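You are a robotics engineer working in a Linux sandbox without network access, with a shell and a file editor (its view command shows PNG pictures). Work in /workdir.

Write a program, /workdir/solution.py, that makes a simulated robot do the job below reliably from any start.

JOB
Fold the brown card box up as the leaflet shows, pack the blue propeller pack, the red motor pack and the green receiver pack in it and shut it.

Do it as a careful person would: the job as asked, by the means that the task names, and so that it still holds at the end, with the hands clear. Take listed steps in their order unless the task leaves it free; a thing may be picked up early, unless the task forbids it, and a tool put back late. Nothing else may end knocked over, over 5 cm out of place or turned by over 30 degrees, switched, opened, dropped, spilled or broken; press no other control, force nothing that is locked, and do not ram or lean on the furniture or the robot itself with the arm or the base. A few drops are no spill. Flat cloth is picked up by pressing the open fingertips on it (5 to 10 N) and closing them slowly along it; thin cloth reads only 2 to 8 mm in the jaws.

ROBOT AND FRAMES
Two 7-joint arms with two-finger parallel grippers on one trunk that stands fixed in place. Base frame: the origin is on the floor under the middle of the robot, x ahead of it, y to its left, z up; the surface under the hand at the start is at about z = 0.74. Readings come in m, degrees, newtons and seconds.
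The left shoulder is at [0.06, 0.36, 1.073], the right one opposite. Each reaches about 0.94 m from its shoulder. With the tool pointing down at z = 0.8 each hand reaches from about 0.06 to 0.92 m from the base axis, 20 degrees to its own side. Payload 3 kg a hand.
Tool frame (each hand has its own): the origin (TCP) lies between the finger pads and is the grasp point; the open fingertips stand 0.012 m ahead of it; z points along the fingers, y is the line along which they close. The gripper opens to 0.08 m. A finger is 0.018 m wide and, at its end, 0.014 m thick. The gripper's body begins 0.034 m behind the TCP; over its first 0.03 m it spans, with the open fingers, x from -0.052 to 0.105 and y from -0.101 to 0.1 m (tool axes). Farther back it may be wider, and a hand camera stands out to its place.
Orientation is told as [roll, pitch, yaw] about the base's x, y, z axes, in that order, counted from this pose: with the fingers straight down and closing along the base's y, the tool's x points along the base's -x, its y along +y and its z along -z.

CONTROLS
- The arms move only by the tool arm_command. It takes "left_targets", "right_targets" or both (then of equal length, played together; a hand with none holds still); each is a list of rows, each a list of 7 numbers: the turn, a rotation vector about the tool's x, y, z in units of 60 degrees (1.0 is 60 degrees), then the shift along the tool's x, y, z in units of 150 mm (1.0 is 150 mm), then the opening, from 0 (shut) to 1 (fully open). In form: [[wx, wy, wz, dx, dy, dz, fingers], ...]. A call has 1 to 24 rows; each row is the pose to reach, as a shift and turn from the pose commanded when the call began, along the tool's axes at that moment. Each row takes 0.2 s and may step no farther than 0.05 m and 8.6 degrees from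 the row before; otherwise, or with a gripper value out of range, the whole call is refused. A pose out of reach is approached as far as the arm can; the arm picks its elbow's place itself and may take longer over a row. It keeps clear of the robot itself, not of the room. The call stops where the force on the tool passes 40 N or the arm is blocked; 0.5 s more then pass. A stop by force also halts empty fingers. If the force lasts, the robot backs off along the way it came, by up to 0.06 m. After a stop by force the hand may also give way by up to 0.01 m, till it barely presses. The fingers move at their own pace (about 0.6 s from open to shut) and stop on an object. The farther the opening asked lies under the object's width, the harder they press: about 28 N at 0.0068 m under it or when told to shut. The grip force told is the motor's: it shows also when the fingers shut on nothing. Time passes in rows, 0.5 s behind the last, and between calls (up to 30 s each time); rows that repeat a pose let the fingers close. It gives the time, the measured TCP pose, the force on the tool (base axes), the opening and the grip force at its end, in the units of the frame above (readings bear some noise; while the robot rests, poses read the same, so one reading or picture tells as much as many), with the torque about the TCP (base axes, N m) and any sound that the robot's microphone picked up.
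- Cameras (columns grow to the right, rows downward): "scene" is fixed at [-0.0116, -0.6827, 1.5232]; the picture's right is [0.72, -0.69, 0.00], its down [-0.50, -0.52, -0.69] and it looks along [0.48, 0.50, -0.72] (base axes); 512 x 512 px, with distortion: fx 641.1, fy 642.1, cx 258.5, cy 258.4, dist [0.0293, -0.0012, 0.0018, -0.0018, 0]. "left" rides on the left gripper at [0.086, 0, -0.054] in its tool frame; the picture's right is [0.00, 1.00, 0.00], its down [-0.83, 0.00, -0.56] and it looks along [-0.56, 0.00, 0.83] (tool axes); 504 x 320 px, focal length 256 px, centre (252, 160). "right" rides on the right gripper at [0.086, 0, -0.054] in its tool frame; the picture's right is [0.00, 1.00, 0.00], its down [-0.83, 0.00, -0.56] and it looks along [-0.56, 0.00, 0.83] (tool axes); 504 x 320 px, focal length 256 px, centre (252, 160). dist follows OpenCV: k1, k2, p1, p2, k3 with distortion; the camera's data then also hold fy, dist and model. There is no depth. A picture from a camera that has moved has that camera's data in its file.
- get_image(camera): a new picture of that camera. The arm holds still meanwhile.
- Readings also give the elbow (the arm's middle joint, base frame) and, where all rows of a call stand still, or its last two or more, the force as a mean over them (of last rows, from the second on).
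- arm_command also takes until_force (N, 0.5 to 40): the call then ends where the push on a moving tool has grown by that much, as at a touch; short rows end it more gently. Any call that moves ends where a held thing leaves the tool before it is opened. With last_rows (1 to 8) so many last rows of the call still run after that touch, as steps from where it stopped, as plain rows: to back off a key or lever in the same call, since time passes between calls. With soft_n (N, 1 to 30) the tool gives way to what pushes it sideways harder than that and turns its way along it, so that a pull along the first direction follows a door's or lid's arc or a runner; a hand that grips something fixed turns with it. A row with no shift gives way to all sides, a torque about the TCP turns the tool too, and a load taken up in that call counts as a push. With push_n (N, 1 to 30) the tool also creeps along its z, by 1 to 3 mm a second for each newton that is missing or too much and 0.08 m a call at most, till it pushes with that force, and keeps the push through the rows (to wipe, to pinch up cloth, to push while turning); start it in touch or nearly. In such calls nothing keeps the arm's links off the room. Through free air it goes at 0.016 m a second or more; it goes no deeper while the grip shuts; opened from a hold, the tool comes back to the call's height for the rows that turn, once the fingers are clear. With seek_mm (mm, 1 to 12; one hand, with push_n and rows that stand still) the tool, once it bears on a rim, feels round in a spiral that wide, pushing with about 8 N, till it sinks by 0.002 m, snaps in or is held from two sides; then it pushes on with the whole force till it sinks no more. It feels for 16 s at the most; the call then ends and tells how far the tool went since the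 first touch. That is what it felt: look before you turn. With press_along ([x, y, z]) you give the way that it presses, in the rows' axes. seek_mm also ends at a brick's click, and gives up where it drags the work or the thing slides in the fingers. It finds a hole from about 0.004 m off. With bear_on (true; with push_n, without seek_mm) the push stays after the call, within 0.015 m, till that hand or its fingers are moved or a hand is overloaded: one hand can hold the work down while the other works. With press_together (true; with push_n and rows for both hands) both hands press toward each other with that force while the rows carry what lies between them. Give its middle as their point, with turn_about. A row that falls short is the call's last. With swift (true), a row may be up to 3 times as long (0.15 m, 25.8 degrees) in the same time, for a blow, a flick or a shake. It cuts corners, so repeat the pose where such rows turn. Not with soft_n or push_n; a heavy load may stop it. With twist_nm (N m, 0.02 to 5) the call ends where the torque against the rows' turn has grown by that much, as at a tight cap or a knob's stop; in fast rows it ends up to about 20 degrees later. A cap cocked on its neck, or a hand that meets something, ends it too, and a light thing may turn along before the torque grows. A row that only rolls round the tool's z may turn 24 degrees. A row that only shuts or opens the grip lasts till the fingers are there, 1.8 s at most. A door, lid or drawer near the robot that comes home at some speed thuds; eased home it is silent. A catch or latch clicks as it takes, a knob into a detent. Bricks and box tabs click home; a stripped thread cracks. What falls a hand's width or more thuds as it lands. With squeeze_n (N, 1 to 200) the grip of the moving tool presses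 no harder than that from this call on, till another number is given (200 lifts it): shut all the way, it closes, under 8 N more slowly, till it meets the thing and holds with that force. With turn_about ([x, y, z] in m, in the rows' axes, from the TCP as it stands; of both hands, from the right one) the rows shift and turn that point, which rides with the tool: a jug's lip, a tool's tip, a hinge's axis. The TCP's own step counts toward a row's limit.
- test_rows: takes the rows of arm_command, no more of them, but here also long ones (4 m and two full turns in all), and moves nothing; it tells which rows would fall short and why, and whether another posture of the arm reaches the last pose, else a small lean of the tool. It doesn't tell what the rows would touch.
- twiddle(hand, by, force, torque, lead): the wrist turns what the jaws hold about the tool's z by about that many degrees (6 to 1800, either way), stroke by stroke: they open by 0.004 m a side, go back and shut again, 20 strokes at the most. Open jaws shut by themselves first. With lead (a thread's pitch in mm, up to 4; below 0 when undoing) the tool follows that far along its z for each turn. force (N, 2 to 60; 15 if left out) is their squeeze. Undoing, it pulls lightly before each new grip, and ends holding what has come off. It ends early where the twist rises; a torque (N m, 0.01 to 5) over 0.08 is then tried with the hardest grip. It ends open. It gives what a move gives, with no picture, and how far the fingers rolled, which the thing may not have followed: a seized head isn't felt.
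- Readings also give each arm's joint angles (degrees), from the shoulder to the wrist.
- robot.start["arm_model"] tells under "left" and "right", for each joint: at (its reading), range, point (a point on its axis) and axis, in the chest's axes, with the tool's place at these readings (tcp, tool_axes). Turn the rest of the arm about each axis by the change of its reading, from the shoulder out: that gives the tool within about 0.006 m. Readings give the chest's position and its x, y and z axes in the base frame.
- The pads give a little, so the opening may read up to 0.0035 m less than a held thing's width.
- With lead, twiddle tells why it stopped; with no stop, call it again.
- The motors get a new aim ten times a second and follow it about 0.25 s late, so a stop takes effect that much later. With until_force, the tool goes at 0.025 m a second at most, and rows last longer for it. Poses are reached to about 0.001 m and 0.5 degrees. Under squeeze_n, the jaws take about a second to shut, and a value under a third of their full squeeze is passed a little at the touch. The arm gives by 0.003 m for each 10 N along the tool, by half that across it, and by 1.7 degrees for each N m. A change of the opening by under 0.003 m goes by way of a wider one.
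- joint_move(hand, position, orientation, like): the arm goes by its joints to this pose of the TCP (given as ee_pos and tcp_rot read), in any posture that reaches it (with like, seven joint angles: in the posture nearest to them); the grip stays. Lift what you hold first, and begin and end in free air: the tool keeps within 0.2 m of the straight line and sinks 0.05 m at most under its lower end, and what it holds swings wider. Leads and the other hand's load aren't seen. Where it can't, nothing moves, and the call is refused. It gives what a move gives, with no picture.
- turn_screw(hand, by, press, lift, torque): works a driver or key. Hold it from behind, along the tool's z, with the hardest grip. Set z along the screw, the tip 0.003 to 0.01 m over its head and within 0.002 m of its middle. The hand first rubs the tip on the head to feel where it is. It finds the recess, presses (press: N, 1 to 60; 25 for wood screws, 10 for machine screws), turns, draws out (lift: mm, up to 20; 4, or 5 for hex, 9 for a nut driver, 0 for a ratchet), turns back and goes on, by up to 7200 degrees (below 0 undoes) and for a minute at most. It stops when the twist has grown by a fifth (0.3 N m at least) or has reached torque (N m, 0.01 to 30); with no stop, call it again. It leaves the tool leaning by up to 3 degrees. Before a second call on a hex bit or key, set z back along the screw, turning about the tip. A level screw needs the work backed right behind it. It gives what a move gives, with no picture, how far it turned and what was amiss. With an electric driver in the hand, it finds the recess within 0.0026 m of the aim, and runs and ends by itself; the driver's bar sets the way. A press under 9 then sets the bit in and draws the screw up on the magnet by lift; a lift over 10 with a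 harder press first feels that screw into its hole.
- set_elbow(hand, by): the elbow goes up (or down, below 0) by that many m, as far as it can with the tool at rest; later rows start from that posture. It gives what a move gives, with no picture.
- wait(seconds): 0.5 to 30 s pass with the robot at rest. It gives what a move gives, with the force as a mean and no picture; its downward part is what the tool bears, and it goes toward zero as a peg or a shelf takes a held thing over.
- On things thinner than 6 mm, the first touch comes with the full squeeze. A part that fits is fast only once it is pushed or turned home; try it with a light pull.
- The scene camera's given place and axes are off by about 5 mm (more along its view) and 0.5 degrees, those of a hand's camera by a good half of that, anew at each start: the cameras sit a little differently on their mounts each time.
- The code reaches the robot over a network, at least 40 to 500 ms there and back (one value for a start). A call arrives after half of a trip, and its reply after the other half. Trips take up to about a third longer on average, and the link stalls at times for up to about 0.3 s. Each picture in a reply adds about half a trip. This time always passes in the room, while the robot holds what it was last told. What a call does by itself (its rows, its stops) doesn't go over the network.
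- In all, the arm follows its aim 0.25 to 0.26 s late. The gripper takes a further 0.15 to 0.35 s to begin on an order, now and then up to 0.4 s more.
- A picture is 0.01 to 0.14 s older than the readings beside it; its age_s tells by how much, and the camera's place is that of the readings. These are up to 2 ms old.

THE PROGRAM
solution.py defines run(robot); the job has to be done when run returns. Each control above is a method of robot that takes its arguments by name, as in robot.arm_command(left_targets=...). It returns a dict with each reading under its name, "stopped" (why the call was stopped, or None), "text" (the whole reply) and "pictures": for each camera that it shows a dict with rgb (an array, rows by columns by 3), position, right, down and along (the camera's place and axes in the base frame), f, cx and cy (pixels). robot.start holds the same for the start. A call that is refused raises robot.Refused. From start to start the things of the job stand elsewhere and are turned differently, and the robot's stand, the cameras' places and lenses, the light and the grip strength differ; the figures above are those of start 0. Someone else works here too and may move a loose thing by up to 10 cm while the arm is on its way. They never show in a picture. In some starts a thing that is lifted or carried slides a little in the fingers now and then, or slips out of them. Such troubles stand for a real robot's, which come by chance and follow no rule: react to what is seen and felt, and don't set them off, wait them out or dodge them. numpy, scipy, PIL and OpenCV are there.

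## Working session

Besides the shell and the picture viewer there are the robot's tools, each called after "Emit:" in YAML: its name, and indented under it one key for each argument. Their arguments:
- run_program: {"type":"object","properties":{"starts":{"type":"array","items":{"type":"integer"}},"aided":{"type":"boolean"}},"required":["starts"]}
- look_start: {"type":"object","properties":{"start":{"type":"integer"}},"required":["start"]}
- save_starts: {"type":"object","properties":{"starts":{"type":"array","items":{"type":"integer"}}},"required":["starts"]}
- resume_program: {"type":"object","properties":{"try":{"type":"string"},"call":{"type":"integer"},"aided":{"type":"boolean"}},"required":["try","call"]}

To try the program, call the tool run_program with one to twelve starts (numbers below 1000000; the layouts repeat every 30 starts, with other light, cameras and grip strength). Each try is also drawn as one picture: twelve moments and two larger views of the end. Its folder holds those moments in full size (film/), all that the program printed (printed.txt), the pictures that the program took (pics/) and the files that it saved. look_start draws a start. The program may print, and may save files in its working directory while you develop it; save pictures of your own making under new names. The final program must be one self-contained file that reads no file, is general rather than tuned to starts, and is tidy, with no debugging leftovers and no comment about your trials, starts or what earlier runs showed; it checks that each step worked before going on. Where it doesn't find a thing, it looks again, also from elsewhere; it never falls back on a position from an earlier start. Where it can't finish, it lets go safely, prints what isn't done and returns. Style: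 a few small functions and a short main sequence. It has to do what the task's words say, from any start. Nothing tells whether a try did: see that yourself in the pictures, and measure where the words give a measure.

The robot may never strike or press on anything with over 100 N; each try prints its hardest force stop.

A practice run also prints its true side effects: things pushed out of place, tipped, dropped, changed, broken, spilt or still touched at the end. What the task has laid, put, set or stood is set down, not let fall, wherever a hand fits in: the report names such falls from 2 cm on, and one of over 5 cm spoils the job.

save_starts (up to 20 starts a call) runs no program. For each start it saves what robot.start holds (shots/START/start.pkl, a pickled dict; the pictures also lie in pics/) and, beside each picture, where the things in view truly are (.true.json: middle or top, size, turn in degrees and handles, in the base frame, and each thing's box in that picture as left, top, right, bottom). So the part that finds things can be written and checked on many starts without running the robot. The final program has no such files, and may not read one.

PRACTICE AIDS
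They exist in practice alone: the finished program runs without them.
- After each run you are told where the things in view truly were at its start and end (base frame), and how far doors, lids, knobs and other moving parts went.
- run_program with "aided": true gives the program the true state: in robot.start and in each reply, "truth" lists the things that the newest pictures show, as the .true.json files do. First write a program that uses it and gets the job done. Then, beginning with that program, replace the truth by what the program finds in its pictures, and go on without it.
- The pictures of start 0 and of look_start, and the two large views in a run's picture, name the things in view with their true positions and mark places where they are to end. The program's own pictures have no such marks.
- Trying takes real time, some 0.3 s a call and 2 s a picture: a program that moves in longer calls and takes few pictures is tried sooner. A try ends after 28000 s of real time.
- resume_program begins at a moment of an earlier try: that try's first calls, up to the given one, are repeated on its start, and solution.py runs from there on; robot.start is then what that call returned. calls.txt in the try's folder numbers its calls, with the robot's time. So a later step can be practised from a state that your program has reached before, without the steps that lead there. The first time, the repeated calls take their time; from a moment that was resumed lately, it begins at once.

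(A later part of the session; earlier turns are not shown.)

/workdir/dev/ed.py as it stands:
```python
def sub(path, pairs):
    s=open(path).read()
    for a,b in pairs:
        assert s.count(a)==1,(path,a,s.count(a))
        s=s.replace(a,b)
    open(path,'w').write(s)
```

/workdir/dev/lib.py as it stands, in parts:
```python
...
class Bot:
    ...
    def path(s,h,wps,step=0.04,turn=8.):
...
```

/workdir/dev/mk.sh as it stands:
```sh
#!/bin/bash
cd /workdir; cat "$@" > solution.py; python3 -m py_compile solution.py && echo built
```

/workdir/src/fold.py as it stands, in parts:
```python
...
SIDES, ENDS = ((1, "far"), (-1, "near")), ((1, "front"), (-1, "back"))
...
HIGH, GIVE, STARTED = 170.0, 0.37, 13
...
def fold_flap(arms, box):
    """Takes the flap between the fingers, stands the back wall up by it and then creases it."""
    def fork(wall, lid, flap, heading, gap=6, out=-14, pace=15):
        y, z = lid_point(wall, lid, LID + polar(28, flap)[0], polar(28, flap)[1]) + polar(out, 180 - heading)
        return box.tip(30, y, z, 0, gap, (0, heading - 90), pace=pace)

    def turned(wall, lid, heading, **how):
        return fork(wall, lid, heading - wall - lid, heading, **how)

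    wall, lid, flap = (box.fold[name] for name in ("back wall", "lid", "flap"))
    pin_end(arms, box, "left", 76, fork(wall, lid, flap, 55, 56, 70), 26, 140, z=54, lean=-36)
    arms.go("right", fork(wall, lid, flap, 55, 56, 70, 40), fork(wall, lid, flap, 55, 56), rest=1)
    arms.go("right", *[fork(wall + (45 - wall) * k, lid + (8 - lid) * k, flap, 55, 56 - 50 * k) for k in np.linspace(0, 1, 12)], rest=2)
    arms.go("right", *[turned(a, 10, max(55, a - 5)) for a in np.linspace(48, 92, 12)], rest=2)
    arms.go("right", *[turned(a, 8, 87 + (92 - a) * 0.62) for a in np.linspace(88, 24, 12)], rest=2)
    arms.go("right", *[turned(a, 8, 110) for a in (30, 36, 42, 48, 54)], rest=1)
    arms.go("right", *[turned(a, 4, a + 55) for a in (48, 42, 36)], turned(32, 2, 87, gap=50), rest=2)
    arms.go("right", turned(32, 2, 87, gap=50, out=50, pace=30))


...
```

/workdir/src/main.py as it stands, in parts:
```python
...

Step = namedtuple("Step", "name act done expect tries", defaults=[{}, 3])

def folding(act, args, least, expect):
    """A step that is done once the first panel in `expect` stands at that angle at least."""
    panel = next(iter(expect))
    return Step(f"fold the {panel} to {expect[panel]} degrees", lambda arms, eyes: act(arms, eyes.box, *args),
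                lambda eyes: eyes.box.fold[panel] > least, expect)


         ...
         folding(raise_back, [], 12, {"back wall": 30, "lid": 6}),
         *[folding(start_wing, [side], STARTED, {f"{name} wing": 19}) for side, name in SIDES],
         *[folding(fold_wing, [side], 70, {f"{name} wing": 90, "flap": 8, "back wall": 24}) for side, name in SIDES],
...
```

```bash
cd /workdir; cat src/motion.py; cat src/debug.py; cat dev/tr.sh dev/c.sh dev/mkres.sh mk.sh
```

```text
"""Fold a card mailer box, pack three packs in it and shut it.

Lengths are in mm and angles in degrees.  The box's own frame has its origin on the table under the
middle of the base, x across the box (away from the robot), y toward the front wall and z up.
"""
import re
from collections import Counter, namedtuple
from contextlib import suppress
from functools import partial
from itertools import product

import cv2
import numpy as np
from scipy.ndimage import gaussian_filter1d
from scipy.spatial.transform import Rotation

HANDS = ("left", "right")
DOWN = np.diag([-1.0, 1.0, -1.0])
TABLE, CLEAR = 740.0, 90.0
ARM_GIVE = np.array([0.15, 0.15, 0.3])
Pose = namedtuple("Pose", "place axes gap pace", defaults=[40.0])


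class Trouble(Exception):
    """A step did not come out as it should."""


def vec(*values):
    return np.array(values, float)


def turn(axis, angle):
    return Rotation.from_euler(axis, angle, degrees=True).as_matrix()


def polar(radius, angle):
    return radius * vec(np.cos(np.radians(angle)), np.sin(np.radians(angle)))


# ---------------------------------------------------------------- arms

class Arms:
    """Moves the hands through poses given in the base frame."""

    def __init__(self, robot):
        self.robot, self.reading, self.clicks = robot, robot.start, 0
        self.aim = {hand: self.pose(hand) for hand in HANDS}

    def note(self, reading):
        self.reading = reading
        self.clicks += reading["text"].count("click")

    def pose(self, hand):
        r = self.reading
        return Pose(1000 * vec(*r[hand + "_ee_pos"]), turn("xyz", r[hand + "_tcp_rot"]) @ DOWN,
                    float(np.clip(1000 * r[hand + "_gripper_width"], 0, 80)))

    def force(self, hand):
        return vec(*self.reading.get(hand + "_mean force", self.reading[hand + "_ft_force"]))

    def look(self, camera):
        return self.robot.get_image(camera=camera)["pictures"][camera]

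    def between(self, paths):
        """Cuts the hands' ways into rows, so that both hands reach each of their poses together."""
        last, rows = {hand: self.aim[hand] for hand in paths}, {hand: [] for hand in paths}
        for index in range(max(map(len, paths.values()))):
            goals = {hand: path[min(index, len(path) - 1)] for hand, path in paths.items()}
            spins = {h: Rotation.from_matrix(last[h].axes.T @ goal.axes).as_rotvec() for h, goal in goals.items()}
            count = max(max(1, np.linalg.norm(goal.place - last[h].place) / goal.pace, np.degrees(np.linalg.norm(spins[h])) / 8)
                        for h, goal in goals.items())
            for part in np.linspace(0, 1, int(np.ceil(count - 1e-6)) + 1)[1:]:
                for h, goal in goals.items():
                    rows[h].append(Pose(last[h].place + part * (goal.place - last[h].place),
                                        last[h].axes @ Rotation.from_rotvec(part * spins[h]).as_matrix(), goal.gap))
            last = goals
        return rows

    def row(self, hand, pose):
        start = self.aim[hand]
        spin = np.degrees(Rotation.from_matrix(start.axes.T @ pose.axes).as_rotvec())
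        return [*(spin / 60).tolist(), *(start.axes.T @ (pose.place - start.place) / 150).tolist(), pose.gap / 80]

    def play(self, paths, limits):
        """Sends one call of rows and tells why it was stopped, if it was."""
        rows = {hand + "_targets": [self.row(hand, pose) for pose in path] for hand, path in paths.items()}
        self.note(self.robot.arm_command(**rows, **limits))
        self.aim.update({hand: path[-1] for hand, path in paths.items()})
        short = max(np.linalg.norm(self.pose(hand).place - self.aim[hand].place) for hand in paths) > 15
        why = self.reading["stopped"] or ("out of reach" if short and "out of reach" in self.reading["text"] else None)
        if why:
            self.note(self.robot.wait(seconds=0.8))
        for hand in HANDS:
            pose, aim, force = self.pose(hand), self.aim[hand], self.force(hand)
            if why or np.linalg.norm(force) < 1.8 < np.linalg.norm(pose.place - aim.place):
                self.aim[hand] = Pose(pose.place - pose.axes @ (ARM_GIVE * (force @ pose.axes)), pose.axes, aim.gap)
        return why

    def move(self, rest=0, spare=2, **paths_and_limits):
        """Plays left=[poses] and right=[poses], each at its pace in mm a row, and tells why it was stopped, if it was.

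        After a jolt that has passed, both hands take up their poses again and the move goes on.
        """
        limits = {k: v for k, v in paths_and_limits.items() if k not in HANDS}
        paths = self.between({h: p for h, p in paths_and_limits.items() if h in HANDS})
        paths = {h: p + p[-1:] * rest for h, p in paths.items()}
        for first in range(0, max(map(len, paths.values())), 24):
            before = {h: [self.aim[h]._replace(pace=3)] for h in HANDS}
            why = self.play({h: p[first:first + 24] for h, p in paths.items()}, limits)
            if why and spare and re.search(r"held thing left|limit at 4. N", why):
                row = re.search(r"row (\d+)", why)
                reached = first + max(0, int(row[1]) - 2) if row else first
                again = {h: [p[reached]._replace(pace=3), *p[reached + 1:]] for h, p in paths.items()}
                return self.move(spare=spare - 1, **{**before, **again}, **limits)
            if why:
                return why
        return None

    def both(self, **paths_and_options):
        why = self.move(**paths_and_options)
        if why:
            raise Trouble(f"a move was stopped: {why}")

    def go(self, hand, *poses, **options):
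        self.both(**{hand: poses}, **options)

    def shifted(self, hand, shift=(0, 0, 0), gap=None, pace=40):
        aim = self.aim[hand]
        return Pose(aim.place + shift, aim.axes, aim.gap if gap is None else gap, pace)

    def unwind(self, hand):
        """Brings an arm whose elbow has wandered to one side back to its first posture, with the hand where it is."""
        if abs(self.reading[hand + "_joint angles"][2]) > 45:
            with suppress(self.robot.Refused):
                self.note(self.robot.joint_move(hand=hand, position=self.reading[hand + "_ee_pos"], orientation=self.reading[hand + "_tcp_rot"],
                                                like=self.robot.start[hand + "_joint angles"]))
                self.aim[hand] = self.pose(hand)

    def grip(self, hand, gap, squeeze=200):
        """Opens or shuts the fingers, waits till they are there or bear on something, and tells their opening."""
        for _ in range(3):
            self.go(hand, self.shifted(hand, gap=gap), rest=1, squeeze_n=squeeze)
            if abs(self.pose(hand).gap - gap) < 1.5 or (gap == 0 and self.reading[hand + "_gripper_force"] > 5):
                break
        return self.pose(hand).gap


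class Frame:
    """A place and a turn on the table, with the size and slope of what lies there; poses of the fingertips are told in it."""

    def __init__(self, x, y, yaw, size=(0, 0, 0), slope=0):
        self.origin, self.yaw, self.axes, self.size, self.slope = vec(x, y, TABLE), yaw, turn("z", yaw), size, slope

    def point(self, x, y, z=0.0):
        return self.origin + self.axes @ (x, y, z)

    def local(self, points):
        return (points - self.origin) @ self.axes

    def sub(self, x, y, yaw=0, size=(0, 0, 0)):
        return Frame(*self.point(x, y)[:2], self.yaw + yaw, size)

    def toward(self, other, part):
        return Frame(*(self.origin + part * (other.origin - self.origin))[:2], self.yaw + part * (other.yaw - self.yaw))

    def tip(self, x, y, z, yaw=0, gap=0, lean=(0, 0), at=(0, 0), pace=40):
        """The pose that puts the point `at` of the fingertips' plane there; the wrist leans toward +x, +y."""
        axes = self.axes @ turn("y", lean[0]) @ turn("x", -lean[1]) @ turn("z", yaw) @ DOWN
        return Pose(self.point(x, y, z) - axes @ (*at, 12), axes, gap, pace)


# ================= practice layer
import sys,builtins
def print(*a): builtins.print(*a,file=sys.stdout if "mock" in sys.argv[0] else open("log.txt","a"))
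np.set_printoptions(precision=1,suppress=True,linewidth=220)
class Spy:
    def __init__(s,robot):
        s.r=robot; s.Refused=robot.Refused; s.start=robot.start; s.truth={}; s.lately=set(); s.fresh=set(); s.n=0; s.eyes=None; s.last=robot.start; s.quiet=False; s.take(robot.start)
    def take(s,rep):
        if 'left_ee_pos' in rep: s.last=rep
        t=rep.get('truth')
        if t:
            if isinstance(t,dict): t=t.get('things',t)
            s.fresh={rename(x['name'].replace('brown card box ','')) for x in t}; s.lately|=s.fresh
            for x in t: s.truth[rename(x['name'].replace('brown card box ',''))]=x
        return rep
    def __getattr__(s,name):
        f=getattr(s.r,name)
        def call(**kw):
            rep=s.take(f(**kw)); s.n+=1
            if not s.quiet: s.show(name,kw,rep)
            return rep
        return call
    def ang(s): return ' '.join(ab(k)+'=%.0f'%v['now'] for k,v in s.truth.items() if 'now' in v and abs(v['now'])>0.9 and k in s.fresh and 'switch' not in k and not ('ear' in k.split()[-1] and 87<v['now']<93)) if s.truth else ''
    def show(s,name,kw,rep):
        fr=sys._getframe(2)
        while fr.f_code.co_name in('move','go','look','both','each','play','views','<lambda>','<dictcomp>','<listcomp>'): fr=fr.f_back
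        B=s.eyes.box if s.eyes else Frame(0,0,0); r=s.last; o=f"[{s.n}] {fr.f_code.co_name}:{fr.f_lineno}"
        open('joints.txt','a').write(repr((s.n,r['left_joint angles'],r['right_joint angles'],'meet the other' in rep['text'],'leant' in rep['text']))+'\n')
        if name=='get_image':
            import json
            open('views.jsonl','a').write(json.dumps(dict(n=s.n,cam=kw['camera'],truth=rep.get('truth'),tag=getattr(s,'tag',None),hands={k:r[k] for k in r if k.endswith(('ee_pos','tcp_rot','gripper_width'))}))+'\n'); return
        for h in HANDS:
            R=turn('xyz',r[h+'_tcp_rot'])@DOWN; p=1000*vec(*r[h+'_ee_pos'])+12*R[:,2]; f=B.axes.T@vec(*r.get(h+'_mean force',r[h+'_ft_force']))
            if h+'_targets' in kw or kw.get('hand')==h: o+=f" {h[0].upper()}{B.local(p)} g{1000*r[h+'_gripper_width']:.1f}/{r[h+'_gripper_force']:.0f} F{np.round(f).astype(int)}"
            elif np.linalg.norm(f)>2.5: o+=f" {h[0]}F{np.round(f).astype(int)}"
        if 'brown card box' in s.truth:
            t=s.truth['brown card box']; o+=f" b{np.round(B.local(1000*vec(*t['centre']))-(0,0,1.5)).astype(int)}{(t['yaw']-B.yaw)%360-180:.0f}"+(f" t{t['tilt']}" if t['tilt'] else '')
        extra=[l for l in rep['text'].split('\n') if not l.startswith(('left_','right_','chest','clock','stops so far','left joints','right joints'))]
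        print(o,s.ang(),[e[:160] for e in extra if e] or '')
    def true_pose(s):
        T={k:s.truth[k] for k in s.lately}
        M={'brown card box':(0,0),'far side':(71.5,0),'near side':(-71.5,0),'front wall':(0,86.5),'back wall':(0,-86.5)}
        if abs(T.get('back wall',{'now':9})['now'])<3: M['lid']=(0,-137.5)
        if abs(T.get('front wall',{'now':9})['now'])<3: M['wall top']=(0,137.5)
        k=[n for n in M if n in T]
        if len(k)<3: return np.full(3,np.nan)
        A=np.array([complex(*M[n]) for n in k]); B=1000*np.array([complex(*T[n].get('pivot',T[n]['centre'])[:2]) for n in k])
        a=np.angle(np.sum((B-B.mean())*np.conj(A-A.mean()))); c=B.mean()-A.mean()*np.exp(1j*a)
        return np.array([c.real,c.imag,np.degrees(a)])
def rename(k): return k.replace('left','far').replace('right','near').replace('lid wing','wing').replace('lid flap','flap')
def ab(k): return ''.join(w[0] for w in k.replace('front wall','F W').split())
_refine,_Eyes,_run=refine,Eyes,run
FITS=[]
def refine(*a):
    r=_refine(*a); FITS.append(round(r[2],2)); return r
class Eyes(_Eyes):
    def __init__(s,arms): super().__init__(arms); s.spy=arms.robot; s.spy.eyes=s; s.spy.tag=('cal',{})
    def note(s,what,ok,expect={}):
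        P=s.spy; T={k:P.truth[k] for k in P.lately}
        o=[f"{ab(k)}{a:.0f}"+(f"/{T[k]['now']:.0f}" if k in T else '') for k,a in s.box.fold.items() if k in expect or k in T and abs(T[k]['now']-a)>6]
        o+=[f"{p.name[0].upper()}{np.round(s.box.local(f.origin)[:2]).astype(int)}"+(f"!{e}" if p.name in T and np.abs(e:=f.origin[:2]-1000*vec(*T[p.name]['centre'][:2])).max()>3 else '')+('T' if f.size!=p.size else '') for p,f in s.packs.items()]
        print(f'SEE[{P.n}]',what,ok,*FITS,s.shape[:3],'err',s.shape[:3]-P.true_pose(),*o); FITS.clear(); P.lately=set()
        open('state.txt','a').write(repr((P.n,s.shape.round(2).tolist(),s.mounts.round(3).tolist(),s.leaflet and s.leaflet.origin[:2].tolist(),{p.name:(*f.origin[:2].tolist(),float(f.yaw),f.size) for p,f in s.packs.items()}))+'\n')
        return ok
    def views(s,*a): s.spy.lately=set(); return super().views(*a)
    def find_things(s,v): return s.note('find',super().find_things(v))
    def see_box(s,e,*a): s.spy.tag=('box',e); return s.note('box',super().see_box(e,*a),e)
    def see_pack(s,p): s.spy.tag=('pack',p.name); return s.note(p.name.split()[0],super().see_pack(p))
    def see_leaning(s,p):
        ok=super().see_leaning(p); f=s.packs[p]; t=s.spy.truth[p.name]
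        print('LEAN',ok,s.box.local(f.origin)[:2],round(f.yaw),np.array(f.size),round(f.slope),'true',s.box.local(1000*vec(*t['centre'])),t['yaw'],t['tilt'],t['foot_top_z']); return ok
def run(robot): _run(Spy(robot))
def resumed(robot,state):
    arms=Arms(Spy(robot)); eyes=Eyes(arms); _,shape,mounts,leaf,packs=state
    eyes.believe(np.array(shape)); eyes.mounts=np.array(mounts); eyes.leaflet=Frame(*leaf,0); eyes.packs={p:Frame(*packs[p.name]) for p in PACKS}
    return arms,eyes
# troubles of a run
for d in /workdir/runs/$1_*; do echo "== $(basename $d)"; grep -n "^While\|^Not done\|^The \|Error" $d/log.txt | sed 's/While trying to //' | cut -c1-${2:-170}; grep -A12 Traceback $d/printed.txt | tail -4; done
bash /workdir/dev/g.sh $1 $2 "${3:-.}" 400 | sed -E 's/ (fs|FW|ns|wt|iw|nbe|fbe)=-?[0-9]+//g; s/; the commanded.*//; s/\(the readings.*//; s/ B\[.*//; s/\[.stopped in row/stop/' | cut -c1-${4:-150}
mkres(){ # run_start call body
 ( echo "STATE=$(grep "^($2," runs/$1/state.txt | tail -1)"; echo "def run(robot):"; echo "    arms,eyes=resumed(robot,STATE); arms.clicks=2"; echo "$3" | sed 's/^/    /' ) > /tmp/probe.py; ./mk.sh /tmp/probe.py; }
#!/bin/bash
cd /workdir/src; cat motion.py fold.py vision.py main.py debug.py "$@" > ../solution.py; python3 -m py_compile ../solution.py && echo built
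```

```bash
cd /workdir; cat src/vision.py
```

```text
# ---------------------------------------------------------------- the box's shape

Panel = namedtuple("Panel", "parent pivot axis corners")


def mirrored(*half):
    return [*half, *[(-x, y) for x, y in half[::-1]]]


def cut_out():
    """The blank's panels as they lie flat, each with the crease that joins it to its parent."""
    def along(parent, y, *half):
        return Panel(parent, vec(0, y, CARD / 2), vec(np.sign(y), 0, 0), vec(*mirrored(*half)))

    lid, flap, top = -WALL_Y - WALL, -WALL_Y - WALL - LID, WALL_Y + WALL
    panels = {"base": along(None, 0, (SIDE_X, -WALL_Y), (SIDE_X, WALL_Y)),
              "front wall": along("base", WALL_Y, (72, WALL_Y), (72, top)),
              "wall top": along("front wall", top, (69, top), (69, INNER_Y)),
              "inner wall": along("wall top", INNER_Y, (69, INNER_Y), (66, 193.6), (56, 193.6), (56, 196.6), (23, 196.6), (23, 193.6)),
              "back wall": along("base", -WALL_Y, (SIDE_X, -WALL_Y), (SIDE_X, lid)),
              "lid": along("back wall", lid, (68.4, lid), (68.4, flap)),
              "flap": along("lid", flap, (62.8, flap), (51, flap - FLAP))}
    wing = vec((WING_X, -144.5), (75, -147), (85, -153), (97, -168), (110.2, -191), (110.2, -277.8), (WING_X, -295))
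    ear = vec((74.2, EAR_Y), (74.2, 142.5), (111, 142.5), (121, 122.5), (121, EAR_Y))
    wall = vec((SIDE_X, -84), (SIDE_X, 84), (SIDE_X + WALL, 84), (SIDE_X + WALL, -84))
    for side, name in SIDES:
        panels[f"{name} side"] = Panel("base", vec(side * SIDE_X, 0, CARD / 2), vec(0, -side, 0), wall * (side, 1))
        panels[f"{name} wing"] = Panel("lid", vec(side * WING_X, 0, CARD / 2), vec(0, -side, 0), wing * (side, 1))
        for end, part in ENDS:
            panels[f"{name} {part} ear"] = Panel(f"{name} side", vec(0, end * EAR_Y, CARD / 2), vec(end, 0, 0), ear * (side, end))
    return panels


PANELS = cut_out()
FOLDS = list(PANELS)[1:]


def placed(shape):
    """Each panel's axes and origin in the base frame, for a shape told as x, y, yaw and the angles of the folds."""
    places = {"base": (turn("z", shape[2]), vec(*shape[:2], TABLE))}
    bends = Rotation.from_rotvec([np.radians(angle) * PANELS[name].axis for name, angle in zip(FOLDS, shape[3:])]).as_matrix()
    for name, bend in zip(FOLDS, bends):
        (axes, origin), pivot = places[PANELS[name].parent], PANELS[name].pivot
        places[name] = axes @ bend, origin + axes @ (pivot - bend @ pivot)
    return [np.array(part) for part in zip(*places.values())]


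def rims():
    """Points along the panels' edges, each with its panel's number, its edge's way and the way out of the panel."""
    found = []
    for number, panel in enumerate(PANELS.values()):
        wound = np.sign(cv2.contourArea(np.float32(panel.corners), True))
        for start, end in zip(panel.corners, np.roll(panel.corners, -1, axis=0)):
            count, way = int(np.linalg.norm(end - start) / 5), (end - start) / np.linalg.norm(end - start)
            found += [(number, (*start + (end - start) * (k + 0.5) / count, CARD / 2), (*way, 0), (wound * way[1], -wound * way[0], 0))
                      for k in range(count if count > 1 else 0)]
    return [np.array(part) for part in zip(*found)]


def carried(places, panels, points):
    """Where points of the flat blank are once their panels are so placed."""
    return np.einsum("nij,nj->ni", places[0][panels], points) + places[1][panels]


RIM_PANEL, RIM_POINT, RIM_WAY, RIM_OUT = rims()
FACES = [(number, np.c_[panel.corners, np.full(len(panel.corners), z)]) for number, panel in enumerate(PANELS.values()) for z in (0, CARD)]
CORNER, CORNER_PANEL = np.vstack([face for _, face in FACES]), np.concatenate([[number] * len(face) for number, face in FACES])
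FACE_ENDS = np.cumsum([len(face) for _, face in FACES])[:-1]


# ---------------------------------------------------------------- seeing

Pack = namedtuple("Pack", "name size channel purity berths")
PACKS = (Pack("blue propeller pack", (84, 34, 18), 2, 0.27, ((0, -38),)),
         Pack("red motor pack", (44, 40, 20), 0, 0.5, ((33, 26), (33, -28))),
         Pack("green receiver pack", (58, 34, 17), 1, 0.2, ((-27, 26), (27, 26), (-27, -30), (27, -30))))
MID_REACH = 450, -120
CREEPING = "far side", "near side", "back wall", "flap"
FINGER_ROWS, FLAT, MOUNT_SPREAD = 215, np.zeros(len(FOLDS)), vec(3, 3, 6, 0.3, 0.3, 0.3, 0.4)


def over_table(tan, brightness, brown):
    """How much redder each pixel is than the table at the same brightness, and how much redder card is."""
    def fit(offset, span):
        table = np.full(120, np.percentile(smooth, 6) + offset)
        for _ in range(6):
            above = smooth - table[at]
            card = above > span / 2
            span = np.clip((above @ card + 0.06) / (card.sum() + 1) - above @ ~card / ((~card).sum() + 1), 0.035, 0.08)
            table += gaussian_filter1d(np.bincount(at, above - span * card, 120), 1.5) / counts
        return np.abs(above - span * card).mean() - offset / 200, tan - table[levels], span

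    levels = np.int32(20 * brightness)
    smooth, at = cv2.blur(tan, (5, 5))[brown][::7], levels[brown][::7]
    counts = gaussian_filter1d(np.bincount(at, minlength=120) + 1.0, 1.5)
    return min(fit(0.01, 0.06), fit(-0.01, 0.045), key=lambda result: result[0])[1:]


class View:
    """A hand camera's picture.  Card is told from the table by its redder tan; `card` is 1 on it and 0 off it."""

    def __init__(self, camera, picture, error):
        self.camera, self.rgb, self.focal = camera, np.asarray(picture["rgb"]), picture["f"]
        self.centre = vec(picture["cx"], picture["cy"]) - 0.5
        self.told = 1000 * vec(*picture["position"]), vec(picture["right"], picture["down"], picture["along"]).T
        self.mount(error)
        red, green, blue = np.log(cv2.GaussianBlur(np.float32(self.rgb) + 2, (0, 0), 0.8)).transpose(2, 0, 1)
        warmth, tan = green - blue, red - 1.3 * green + 0.3 * blue
        warmth -= np.percentile(warmth, 70)
        brown = (np.abs(warmth) < 0.1) & (np.abs(tan - np.median(tan[np.abs(warmth) < 0.1])) < 0.12) & (self.rgb[..., 0] < 250)
        tan, span = over_table(tan, green, cv2.erode(np.uint8(brown), np.ones((9, 9))) > 0)
        self.warm = np.clip(0.5 + (warmth + 0.14) / 0.12, 0, 1)
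        self.card = np.clip(tan / span, 0, 1) * self.warm
        hidden = (np.abs(tan) > 0.22) | (self.warm < 0.5) & (np.arange(len(tan)) > FINGER_ROWS)[:, None]
        self.seen = 1 - cv2.dilate(cv2.medianBlur(np.float32(hidden), 3), np.ones((5, 5)))
        self.votes = ((self.card - 0.5) * self.seen)[::2, ::2].copy()

    def mount(self, error):
        """Corrects the camera's place by a shift and a turn in its own axes."""
        place, axes = self.told
        self.place, self.axes = place + axes @ error[:3], axes @ Rotation.from_rotvec(np.radians(error[3:6])).as_matrix()

    def pixels(self, points):
        local = (points - self.place) @ self.axes
        return self.centre + self.focal * local[..., :2] / np.maximum(local[..., 2:], 20)

    def on_plane(self, pixels, height):
        rays = np.c_[(pixels - self.centre) / self.focal, np.ones(len(pixels))] @ self.axes.T
        return (self.place + rays * (TABLE + height - self.place[2]) / rays[:, 2:])[:, :2]

    def silhouette(self, places, scale=1):
        mask = np.zeros(self.card[::scale, ::scale].shape, np.uint8)
        for corners in np.split(np.int32(16 / scale * self.pixels(carried(places, CORNER_PANEL, CORNER)) + 0.5), FACE_ENDS):
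            cv2.fillPoly(mask, [corners], 1, shift=4)
        return mask


def sample(picture, pixels):
    return cv2.remap(np.float32(picture), np.float32(pixels), None, cv2.INTER_LINEAR)


def agreement(views, shape):
    """How much more card than other things the shape covers in the pictures."""
    places = placed(shape)
    return sum(view.votes[view.silhouette(places, 2) > 0].sum() for view in views)


def edges(view, shape, reach):
    """Pairs the points on the shape's silhouette with the card's edge in the picture; also tells how many there were to pair."""
    places = placed(shape)
    eye = np.einsum("nji,nj->ni", places[0][RIM_PANEL], view.place - carried(places, RIM_PANEL, RIM_POINT))
    points = RIM_POINT - np.outer(np.sign((eye * RIM_OUT).sum(axis=1) * eye[:, 2]), (0, 0, CARD / 2))
    at, ahead = (view.pixels(carried(places, RIM_PANEL, points + shift)) for shift in (0, RIM_WAY))
    way = (ahead - at) / np.maximum(np.linalg.norm(ahead - at, axis=1, keepdims=True), 1e-6)
    across, steps = way[:, ::-1] * (1, -1), np.arange(-reach - 3, reach + 3.1, 0.5)
    mask = sample(view.silhouette(places), at[:, None] + across[:, None] * vec(-5, -2.2, 2.2, 5)[:, None]) > 0.5
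    flip = mask[:, :2].all(axis=1) * 1.0 * ~mask[:, 2:].any(axis=1) - mask[:, 2:].all(axis=1) * 1.0 * ~mask[:, :2].any(axis=1)
    out = across * flip[:, None]
    line = at[:, None] + out[:, None] * steps[:, None]
    profile = gaussian_filter1d(np.mean([sample(view.card, line + k * way[:, None]) for k in (-1.5, 0, 1.5)], axis=0), 1.5, axis=1)
    fall = profile[:, :-10] - profile[:, 10:]
    best, rows = fall[:, 1:-1].argmax(axis=1) + 1, np.arange(len(at))
    weights = np.maximum(fall - 0.6 * fall[rows, best, None], 0) * (np.abs(np.arange(fall.shape[1]) - best[:, None]) < 6) + 1e-9
    found = at + out * (weights @ steps[5:-5] / weights.sum(axis=1))[:, None]
    visible = (flip != 0) & (sample(view.seen, line[:, 4:-4]).min(axis=1) > 0.9)
    kept = visible & (fall[rows, best] > 0.33)
    return RIM_PANEL[kept], points[kept], found[kept], out[kept], visible.sum()


def refine(views, shape, mounts, fold_spread, mount_spread=0 * MOUNT_SPREAD):
    """Fits the shape, and the cameras' mounts if they have any spread, to the card's edges.

    Returns both, and the part of the silhouette that lies on an edge.
    """
    scale = np.r_[20, 20, 10, fold_spread, np.tile(mount_spread, len(HANDS))]
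    start, free = np.r_[shape, mounts.ravel()], np.flatnonzero(scale)

    def unpack(change):
        values = start.copy()
        values[free] += change * scale[free]
        for view in views:
            view.mount(values[len(shape):].reshape(mounts.shape)[HANDS.index(view.camera)])
        return values[:len(shape)], values[len(shape):].reshape(mounts.shape)

    def misses(change):
        shape, mounts = unpack(change)
        places = placed(shape)
        return np.concatenate([((view.pixels(carried(places, panels, points)) - found) * out).sum(axis=1) + mounts[HANDS.index(view.camera), 6]
                               for view, (panels, points, found, out, _) in zip(views, pairs)])

    change = np.zeros(len(free))
    for reach, slack in ((8, 3), (4, 1.5), (3, 0.8), (2, 0.6)):
        pairs = [edges(view, unpack(change)[0], reach) for view in views]
        for _ in range(2):
            miss = misses(change)
            slopes = np.stack([(misses(change + 0.01 * unit) - miss) / 0.01 for unit in np.eye(len(free))], axis=1)
            weighted = slopes.T / (1 + (miss / slack) ** 2) / 2
            change -= np.linalg.solve(weighted @ slopes + np.eye(len(free)), weighted @ miss + change)
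    return *unpack(change), np.sum(np.abs(misses(change)) < 1.5) / max(40, sum(pair[-1] for pair in pairs))


def climb(score, start, steps, halvings):
    """Changes one value at a time by ever smaller steps as long as the score grows."""
    best, top = start, score(start)
    for part in 0.5 ** np.arange(halvings):
        moved = True
        while moved:
            moved = False
            for index, sign in product(np.flatnonzero(steps), (1, -1)):
                trial = best + sign * part * steps * (np.arange(len(best)) == index)
                if (value := score(trial)) > top:
                    best, top, moved = trial, value, True
    return best


def find_shape(views, guesses, loose):
    """The shape near one of the guesses that covers the card best, with a liking for the first; only `loose` folds may change."""
    def score(guess, shape):
        return agreement(views, shape) - 0.4 * np.abs(shape - guess)[3:].sum() - 1e6 * (shape[3:].min() < -6)

    found = []
    for guess in guesses:
        moved = climb(partial(score, guess), guess, np.r_[24, 24, 6, FLAT], 3)
        found.append(climb(partial(score, guess), moved, np.r_[4, 4, 1, 16 * loose], 4))
    return max(found, key=partial(score, guesses[0]))


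def search(views, shape, reach):
    """The likeliest few places of the box round about the given one."""
    shifts = np.arange(-reach, reach + 1, 45)
    places = [shape + np.r_[x, y, yaw, 0 * shape[3:]] for x, y, yaw in product(shifts, shifts, (-30, -15, 0, 15, 30))]
    return sorted(places, key=partial(agreement, views))[-3:]


def find_leaflet(views):
    """The middle of the leaflet's foot, where the table meets white paper along a straight line."""
    grid = np.dstack(np.broadcast_arrays(*np.meshgrid(np.arange(440, 800, 1.5), np.arange(-600, 300, 3)), TABLE + CARD))
    edge = 0
    for view in views:
        grey = sample(1 - view.warm, view.pixels(grid))
        warm = sample(view.warm, view.pixels(grid))
        edge = np.maximum(edge, np.roll(warm, 2, axis=1) * np.roll(grey, -2, axis=1))
    length = cv2.GaussianBlur(cv2.blur(edge, (1, int(LEAFLET / 3)), borderType=cv2.BORDER_CONSTANT), (0, 0), 1.5)
    return Frame(*grid[np.unravel_index(length.argmax(), length.shape)][:2], 0) if length.max() > 0.3 else None


def patches(view, pack):
    """The outlines of the patches of the pack's colour that lie wholly in the picture."""
    rgb = cv2.GaussianBlur(np.float32(view.rgb), (0, 0), 0.6) + 4
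    own, others = rgb[..., pack.channel], np.delete(rgb, pack.channel, axis=2).max(axis=2)
    mask = cv2.morphologyEx(np.uint8(1 - others / own > pack.purity), cv2.MORPH_CLOSE, np.ones((5, 5)))
    hulls = [cv2.convexHull(blob)[:, 0] for blob in cv2.findContours(mask, cv2.RETR_EXTERNAL, cv2.CHAIN_APPROX_SIMPLE)[0]]
    return [np.float32(hull) for hull in hulls if cv2.contourArea(hull) >= 120 and hull.min() > 0 and (hull + 1 < mask.shape[::-1]).all()]


def pack_spots(view, pack):
    """The places where a patch of the pack's colour stands on a footprint of its size, each with its misfit."""
    length, width, height = pack.size
    for hull, (size, doubt) in product(patches(view, pack), ((pack.size, 0), ((length, height, width), 2))):
        area, foot = cv2.intersectConvexConvex(*[np.float32(view.on_plane(hull, z)) for z in (1, size[2] + 1)])
        if area > 100:
            (x, y), sides, yaw = cv2.minAreaRect(foot)
            spot = Frame(x, y, yaw + 90 * (sides[1] > sides[0]), size=size)
            yield np.abs(np.sort(sides)[::-1] + 2 - size[:2]).max() + doubt + 20 * max(0, 0.85 - area / np.prod(sides)), spot


def block(pack, pose):
    """The pack's corners, for a pose told as its middle and three angles."""
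    return pose[:3] + vec(*product((-0.5, 0.5), repeat=3)) * pack.size @ turn("xyz", pose[3:]).T


def walls_between(box, *points):
    """The corners of those of the tray's walls that have one of the two points on either side."""
    corners = vec((-SIDE_X, -EAR_Y), (-SIDE_X, EAR_Y), (SIDE_X, EAR_Y), (SIDE_X, -EAR_Y))
    return [vec(box.point(*start), box.point(*end), box.point(*end, WALL), box.point(*start, WALL))
            for start, end in zip(corners, corners[1:]) if np.prod((box.local(points)[:, :2] - start) @ (start + end)) < 0]


def fit_block(views, pack, box):
    """The pose in which the pack best covers the patches of its colour in several views, if it does cover them."""
    def overlaps(pose):
        for view, hulls in shown:
            own = cv2.convexHull(np.float32(view.pixels(block(pack, pose))))
            hidden = sum(cv2.intersectConvexConvex(own, np.float32(view.pixels(wall)))[0] for wall in walls_between(box, view.place, pose[:3]))
            common, area = max((cv2.intersectConvexConvex(own, hull)[0], cv2.contourArea(hull)) for hull in hulls)
            yield 2 * common / (max(common, cv2.contourArea(own) - hidden) + area)

    def score(pose):
        return sum(overlaps(pose)) - 0.03 * max(0, TABLE - block(pack, pose)[:, 2].min())

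    shown = [(view, hulls) for view in views if (hulls := patches(view, pack))]
    if len(shown) < 2:
        return None
    start = max((vec(*view.on_plane(hull, 30).mean(axis=0), TABLE + 30, 0, 0, 0) for view, hulls in shown for hull in hulls), key=score)
    pose = max((climb(score, start + (0, 0, 0, roll, 40, yaw), vec(8, 8, 8, 16, 16, 16), 5) for roll in (0, 90) for yaw in range(0, 360, 45)), key=score)
    return pose if sorted(overlaps(pose))[-2] > 0.8 else None


def leaning_spot(pack, pose):
    """The spot of a pack in any pose, with its x running uphill; of a nearly square pack the steeper edge counts as the length."""
    axes, corners = [axis * np.copysign(1, axis[2]) for axis in turn("xyz", pose[3:]).T], block(pack, pose)
    long = int(pack.size[0] < 1.2 * pack.size[1] and axes[1][2] > axes[0][2])
    spot = Frame(*pose[:2], np.degrees(np.arctan2(*(4 * axes[long] - axes[long][2] * axes[2])[1::-1])))
    size = np.ptp(spot.local(corners)[:, 0]), pack.size[1 - long], corners[:, 2].max() - TABLE
    return Frame(*pose[:2], spot.yaw, size, np.degrees(np.arcsin(axes[long][2].clip(0, 1))))


class Eyes:
    """Keeps track of the box, its folds, the packs and the leaflet with the two hand cameras."""

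    def __init__(self, arms):
        self.arms, self.mounts = arms, np.zeros((len(HANDS), len(MOUNT_SPREAD)))
        self.packs, self.hindered, self.recent, self.leaflet = {}, Counter(), [], None
        self.believe(np.r_[MID_REACH, 0, FLAT])

    def believe(self, shape):
        self.shape, self.box = shape, Frame(*shape[:3])
        self.box.fold = dict(zip(FOLDS, shape[3:]))

    def folded(self, angles):
        return np.r_[self.shape[:3], list({**self.box.fold, **angles}.values())]

    def views(self, cameras=HANDS):
        return [View(camera, self.arms.look(camera), self.mounts[HANDS.index(camera)]) for camera in cameras]

    def find_things(self, views):
        """Finds the flat blank, the leaflet and the packs, sets the cameras' mounts right, and tells whether all views agree."""
        rough = find_shape(views, search(views, self.shape, 180), FLAT)
        shape, mounts, fit = refine(views, rough, np.zeros_like(self.mounts), FLAT, MOUNT_SPREAD)
        self.leaflet = find_leaflet(views)
        if fit < 0.85 or not self.leaflet:
            return False
        self.mounts = mounts
        self.believe(shape)
        self.see_packs(views)
        return True

    def see_box(self, expect, cameras=HANDS):
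        """Looks at the box after a step that was to bring the folds in `expect` to those angles, and tells whether it was found."""
        views = self.views(cameras)
        worked = np.array([name in expect for name in FOLDS])
        spread = 3 * (worked | np.isin(FOLDS, CREEPING) & (self.shape[3:] > 25))
        guesses = [self.folded(expect), self.shape]
        shape, _, fit = refine(views, find_shape(views, guesses, worked), self.mounts, spread)
        if fit < 0.7:
            guesses = [shape, *search(views, guesses[0], 135), *search(views, guesses[1], 135)]
            anew, _, better = refine(views, find_shape(views, guesses, FLAT + 1), self.mounts, FLAT + 3)
            shape, fit = (anew, better) if better > 0.72 else (shape, fit)
        if fit > 0.6:
            self.believe(np.r_[shape[:3], np.maximum(shape[3:], 0)])
            self.see_packs(views)
        return fit > 0.6

    def see_packs(self, views):
        """Notes where the packs are that these views show whole, and returns those packs."""
        seen = {}
        for pack in PACKS:
            misfit, spot = min((found for view in views for found in pack_spots(view, pack)), key=lambda found: found[0], default=(99, None))
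            if misfit < 5.5:
                seen[pack] = spot
        self.packs.update(seen)
        return seen

    def see_pack(self, pack):
        self.recent = [*self.recent[-3:], *self.views(["left"])]
        return pack in self.see_packs(self.recent[-1:])

    def see_leaning(self, pack):
        """Makes out, from the last four looks for it, a pack that does not lie flat."""
        if (pose := fit_block(self.recent, pack, self.box)) is not None:
            self.packs[pack] = leaning_spot(pack, pose)
        return pose is not None
```

```bash
cd /workdir; cat > /tmp/e.py <<'E'
import sys; sys.path.insert(0,'dev')
from ed import sub
sub('src/main.py',[('''*[folding(start_wing, [side], STARTED, {f"{name} wing": 19}) for side, name in SIDES],''','''*[folding(start_wing, [side], STARTED, {f"{name} wing": 19, "flap": 12, "back wall": 28}) for side, name in SIDES],'''),
('defaults=[{}, 3]','defaults=[{}, 4]')])
sub('src/fold.py',[('"""Takes the flap between the fingers, stands the back wall up by it and then creases it."""','"""Takes the flap between the fingers, stands the back wall up again by it and then creases the flap."""')])
E
python3 /tmp/e.py; timeout 500 python3 dev/mock.py 0 2>&1 | tail -5; ./mk.sh
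```

```text
0 2584 square[ 414. -162.] slide[414. -83.] b0/0 room36  r0/180 room104  g0/0 room19 
built
```

Emit:
run_program:
  starts: [270,271,272,273,274,275,276,277,278,279,280,281]
  aided: true

```text
start 270: the program ran to its end; ended at 1110 s after 498 calls; force stops 10, the hardest at 62 N; side effects: none; picture: runs/129_start270/film.png
truly, at the start (base frame, m): brown card box middle [0.48, -0.162, 0.741], turned -178.0 degrees; blue propeller pack middle [0.34, 0.184, 0.749], turned -122.0 degrees; brown card box inside top [0.48, -0.164, 0.743], turned -178.0 degrees; red motor pack middle [0.422, 0.145, 0.75], turned 77.0 degrees; green receiver pack middle [0.606, 0.152, 0.748], turned 20.0 degrees; label carton middle [0.733, -0.225, 1.249], turned -94.0 degrees; lens carton middle [0.733, -0.141, 1.247], turned -89.0 degrees; lamp strip carton middle [0.733, -0.317, 1.262], turned -87.0 degrees; box leaflet middle [0.699, -0.17, 0.873], turned -90.0 degrees; brown card box back wall middle [0.484, -0.275, 0.741], turned to -0.0 degrees (shut 90.0, open 0.0); brown card box left back ear middle [0.581, -0.271, 0.741], turned to 0.0 degrees (shut 90.0, open 0.0); brown card box left side middle [0.577, -0.159, 0.741], turned to -0.0 degrees (shut 90.0, open 0.0); brown card box right back ear middle [0.387, -0.278, 0.741], turned to 0.0 degrees (shut 90.0, open 0.0); brown card box lid middle [0.488, -0.382, 0.741], turned to 0.0 degrees (shut 90.0, open 0.0); brown card box right side middle [0.382, -0.166, 0.741], turned to -0.0 degrees (shut 90.0, open 0.0); brown card box left lid wing middle [0.574, -0.382, 0.741], turned to 0.0 degrees (shut 90.0, open 0.0)
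truly, at the end (base frame, m): brown card box middle [0.426, 0.045, 0.741], turned 167.0 degrees; blue propeller pack middle [0.651, 0.203, 0.749], turned 180.0 degrees; brown card box inside top [0.426, 0.043, 0.743], turned 167.0 degrees; red motor pack middle [0.563, 0.193, 0.75], turned 90.0 degrees; green receiver pack middle [0.606, 0.152, 0.748], turned 20.0 degrees; brown card box lid flap middle [0.365, -0.23, 0.869], turned to 15.4 degrees (shut 90.0, open 0.0); brown card box left lid wing middle [0.465, -0.167, 0.817], turned to 29.0 degrees (shut 90.0, open 0.0); brown card box lid middle [0.382, -0.151, 0.807], turned to 11.8 degrees (shut 90.0, open 0.0); brown card box wall top middle [0.444, 0.127, 0.792], turned to 91.2 degrees (shut 90.0, open 0.0); brown card box front wall middle [0.445, 0.13, 0.767], turned to 89.4 degrees (shut 90.0, open 0.0); brown card box inner wall middle [0.444, 0.123, 0.767], turned to 88.0 degrees (shut 90.0, open 0.0); brown card box left front ear middle [0.486, 0.117, 0.767], turned to 89.6 degrees (shut 90.0, open 0.0); brown card box right lid wing middle [0.298, -0.132, 0.813], turned to 15.5 degrees (shut 90.0, open 0.0); brown card box left back ear middle [0.45, -0.047, 0.767], turned to 87.4 degrees (shut 90.0, open 0.0); brown card box back wall middle [0.402, -0.063, 0.751], turned to 22.4 degrees (shut 90.0, open 0.0); brown card box right side middle [0.356, 0.061, 0.767], turned to 89.3 degrees (shut 90.0, open 0.0)
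truly, parts that move: brown card box back wall turns from 90 (shut) to 0 (open) degrees: -0 at the start, -0.8 to 27.5 on the way, 22.4 at the end; brown card box left back ear turns from 90 (shut) to 0 (open) degrees: 0 at the start, 0 to 165.7 on the way, 87.4 at the end; brown card box left side turns from 90 (shut) to 0 (open) degrees: -0 at the start, -0 to 122.4 on the way, 89.3 at the end; brown card box right back ear turns from 90 (shut) to 0 (open) degrees: 0 at the start, -0.6 to 167.6 on the way, 90.7 at the end; brown card box lid turns from 90 (shut) to 0 (open) degrees: 0 at the start, -0.4 to 44.7 on the way, 11.8 at the end; brown card box right side turns from 90 (shut) to 0 (open) degrees: -0 at the start, -0 to 130.5 on the way, 89.3 at the end; brown card box left lid wing turns from 90 (shut) to 0 (open) degrees: 0 at the start, 0 to 62.8 on the way, 29 at the end; brown card box inner wall turns from 90 (shut) to 0 (open) degrees: 0 at the start, 0 to 108.9 on the way, 88 at the end

start 271: the program ran to its end; ended at 964 s after 447 calls; force stops 10, the hardest at 58 N; side effects: none; picture: runs/129_start271/film.png
truly, at the start (base frame, m): brown card box middle [0.411, -0.218, 0.741], turned 171.0 degrees; blue propeller pack middle [0.533, 0.011, 0.749], turned -88.0 degrees; brown card box inside top [0.41, -0.22, 0.743], turned 171.0 degrees; red motor pack middle [0.621, 0.11, 0.75], turned 74.0 degrees; green receiver pack middle [0.472, 0.065, 0.748], turned -75.0 degrees; brown card box left side middle [0.506, -0.234, 0.741], turned to -0.0 degrees (shut 90.0, open 0.0); brown card box left back ear middle [0.488, -0.344, 0.741], turned to 0.0 degrees (shut 90.0, open 0.0); brown card box back wall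 middle [0.392, -0.329, 0.741], turned to -0.0 degrees (shut 90.0, open 0.0); box leaflet middle [0.699, -0.22, 0.873], turned -90.0 degrees; brown card box left front ear middle [0.524, -0.123, 0.741], turned to -0.0 degrees (shut 90.0, open 0.0); brown card box front wall middle [0.429, -0.107, 0.741], turned to -0.0 degrees (shut 90.0, open 0.0); brown card box right side middle [0.315, -0.202, 0.741], turned to -0.0 degrees (shut 90.0, open 0.0); brown card box right back ear middle [0.297, -0.313, 0.741], turned to 0.0 degrees (shut 90.0, open 0.0); brown card box wall top middle [0.433, -0.079, 0.741], turned to -0.0 degrees (shut 90.0, open 0.0); brown card box left lid wing middle [0.46, -0.452, 0.741], turned to 0.0 degrees (shut 90.0, open 0.0); brown card box lid middle [0.375, -0.435, 0.741], turned to 0.0 degrees (shut 90.0, open 0.0)
truly, at the end (base frame, m): brown card box middle [0.423, 0.023, 0.741], turned 167.0 degrees; blue propeller pack middle [0.554, 0.107, 0.749], turned -90.0 degrees; brown card box inside top [0.423, 0.021, 0.743], turned 167.0 degrees; red motor pack middle [0.621, 0.11, 0.75], turned 74.0 degrees; green receiver pack middle [0.493, 0.148, 0.748], turned 0.0 degrees; brown card box lid flap middle [0.357, -0.256, 0.861], turned to 15.3 degrees (shut 90.0, open 0.0); brown card box left lid wing middle [0.459, -0.194, 0.811], turned to 22.7 degrees (shut 90.0, open 0.0); brown card box wall top middle [0.442, 0.104, 0.792], turned to 91.0 degrees (shut 90.0, open 0.0); brown card box lid middle [0.376, -0.175, 0.802], turned to 12.8 degrees (shut 90.0, open 0.0); brown card box inner wall middle [0.442, 0.1, 0.767], turned to 88.2 degrees (shut 90.0, open 0.0); brown card box front wall middle [0.443, 0.107, 0.767], turned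 to 89.4 degrees (shut 90.0, open 0.0); brown card box left front ear middle [0.484, 0.094, 0.767], turned to 89.6 degrees (shut 90.0, open 0.0); brown card box right lid wing middle [0.293, -0.155, 0.81], turned to 20.2 degrees (shut 90.0, open 0.0); brown card box right side middle [0.353, 0.04, 0.767], turned to 89.3 degrees (shut 90.0, open 0.0); brown card box left side middle [0.493, 0.006, 0.767], turned to 89.3 degrees (shut 90.0, open 0.0); brown card box left back ear middle [0.446, -0.069, 0.767], turned to 89.2 degrees (shut 90.0, open 0.0)
truly, parts that move: brown card box left side turns from 90 (shut) to 0 (open) degrees: -0 at the start, -0 to 124.4 on the way, 89.3 at the end; brown card box left back ear turns from 90 (shut) to 0 (open) degrees: 0 at the start, 0 to 166.6 on the way, 89.2 at the end; brown card box back wall turns from 90 (shut) to 0 (open) degrees: -0 at the start, -0.7 to 23.8 on the way, 16.6 at the end; brown card box left front ear turns from 90 (shut) to 0 (open) degrees: -0 at the start, -0 to 165.2 on the way, 89.6 at the end; brown card box front wall turns from 90 (shut) to 0 (open) degrees: -0 at the start, -0.4 to 90.5 on the way, 89.4 at the end; brown card box right side turns from 90 (shut) to 0 (open) degrees: -0 at the start, -0.1 to 125.2 on the way, 89.3 at the end; brown card box right back ear turns from 90 (shut) to 0 (open) degrees: 0 at the start, 0 to 166.1 on the way, 87.3 at the end; brown card box wall top turns from 90 (shut) to 0 (open) degrees: -0 at the start, -0.1 to 97.5 on the way, 91 at the end

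start 272: the program ran to its end; ended at 833 s after 382 calls; force stops 0; side effects: none; picture: runs/129_start272/film.png
truly, at the start (base frame, m): brown card box middle [0.43, 0.003, 0.741], turned 156.0 degrees; blue propeller pack middle [0.381, 0.242, 0.749], turned 68.0 degrees; brown card box inside top [0.429, 0.001, 0.743], turned 156.0 degrees; red motor pack middle [0.475, 0.25, 0.75], turned -87.0 degrees; green receiver pack middle [0.629, 0.213, 0.748], turned -129.0 degrees; brown card box left side middle [0.519, -0.036, 0.741], turned to -0.0 degrees (shut 90.0, open 0.0); box leaflet middle [0.699, -0.07, 0.873], turned -90.0 degrees; lens carton middle [0.733, -0.041, 1.247], turned -89.0 degrees; brown card box left front ear middle [0.564, 0.067, 0.741], turned to -0.0 degrees (shut 90.0, open 0.0); brown card box left back ear middle [0.474, -0.139, 0.741], turned to 0.0 degrees (shut 90.0, open 0.0); brown card box front wall middle [0.475, 0.105, 0.741], turned to -0.0 degrees (shut 90.0, open 0.0); brown card box back wall middle [0.385, -0.1, 0.741], turned to -0.0 degrees (shut 90.0, open 0.0); label carton middle [0.733, -0.125, 1.249], turned -94.0 degrees; brown card box wall top middle [0.486, 0.132, 0.741], turned to -0.0 degrees (shut 90.0, open 0.0); brown card box right side middle [0.341, 0.042, 0.741], turned to -0.0 degrees (shut 90.0, open 0.0); brown card box inner wall middle [0.498, 0.158, 0.741], turned to -0.0 degrees (shut 90.0, open 0.0)
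truly, at the end (base frame, m): brown card box wall top middle [0.427, 0.11, 0.793], turned to 84.3 degrees (shut 90.0, open 0.0); brown card box lid flap middle [0.427, 0.102, 0.774], turned to 89.7 degrees (shut 90.0, open 0.0); brown card box inner wall middle [0.427, 0.106, 0.768], turned to 94.9 degrees (shut 90.0, open 0.0); brown card box front wall middle [0.427, 0.113, 0.767], turned to 89.5 degrees (shut 90.0, open 0.0); brown card box lid middle [0.423, 0.021, 0.794], turned to 90.2 degrees (shut 90.0, open 0.0); brown card box left lid wing middle [0.491, 0.022, 0.774], turned to 89.1 degrees (shut 90.0, open 0.0); brown card box back wall middle [0.42, -0.06, 0.767], turned to 89.1 degrees (shut 90.0, open 0.0); brown card box left side middle [0.495, 0.024, 0.767], turned to 89.1 degrees (shut 90.0, open 0.0); brown card box right lid wing middle [0.356, 0.027, 0.774], turned to 88.5 degrees (shut 90.0, open 0.0); brown card box right side middle [0.352, 0.029, 0.767], turned to 89.1 degrees (shut 90.0, open 0.0); brown card box right back ear middle [0.377, -0.055, 0.767], turned to 89.5 degrees (shut 90.0, open 0.0); box leaflet middle [0.699, -0.07, 0.873], turned -90.0 degrees; label carton middle [0.733, -0.125, 1.249], turned -94.0 degrees; lens carton middle [0.733, -0.041, 1.247], turned -89.0 degrees; light switch middle [0.786, 0.31, 1.15], turned to 9.0 degrees (shut -9.0, open 9.0)
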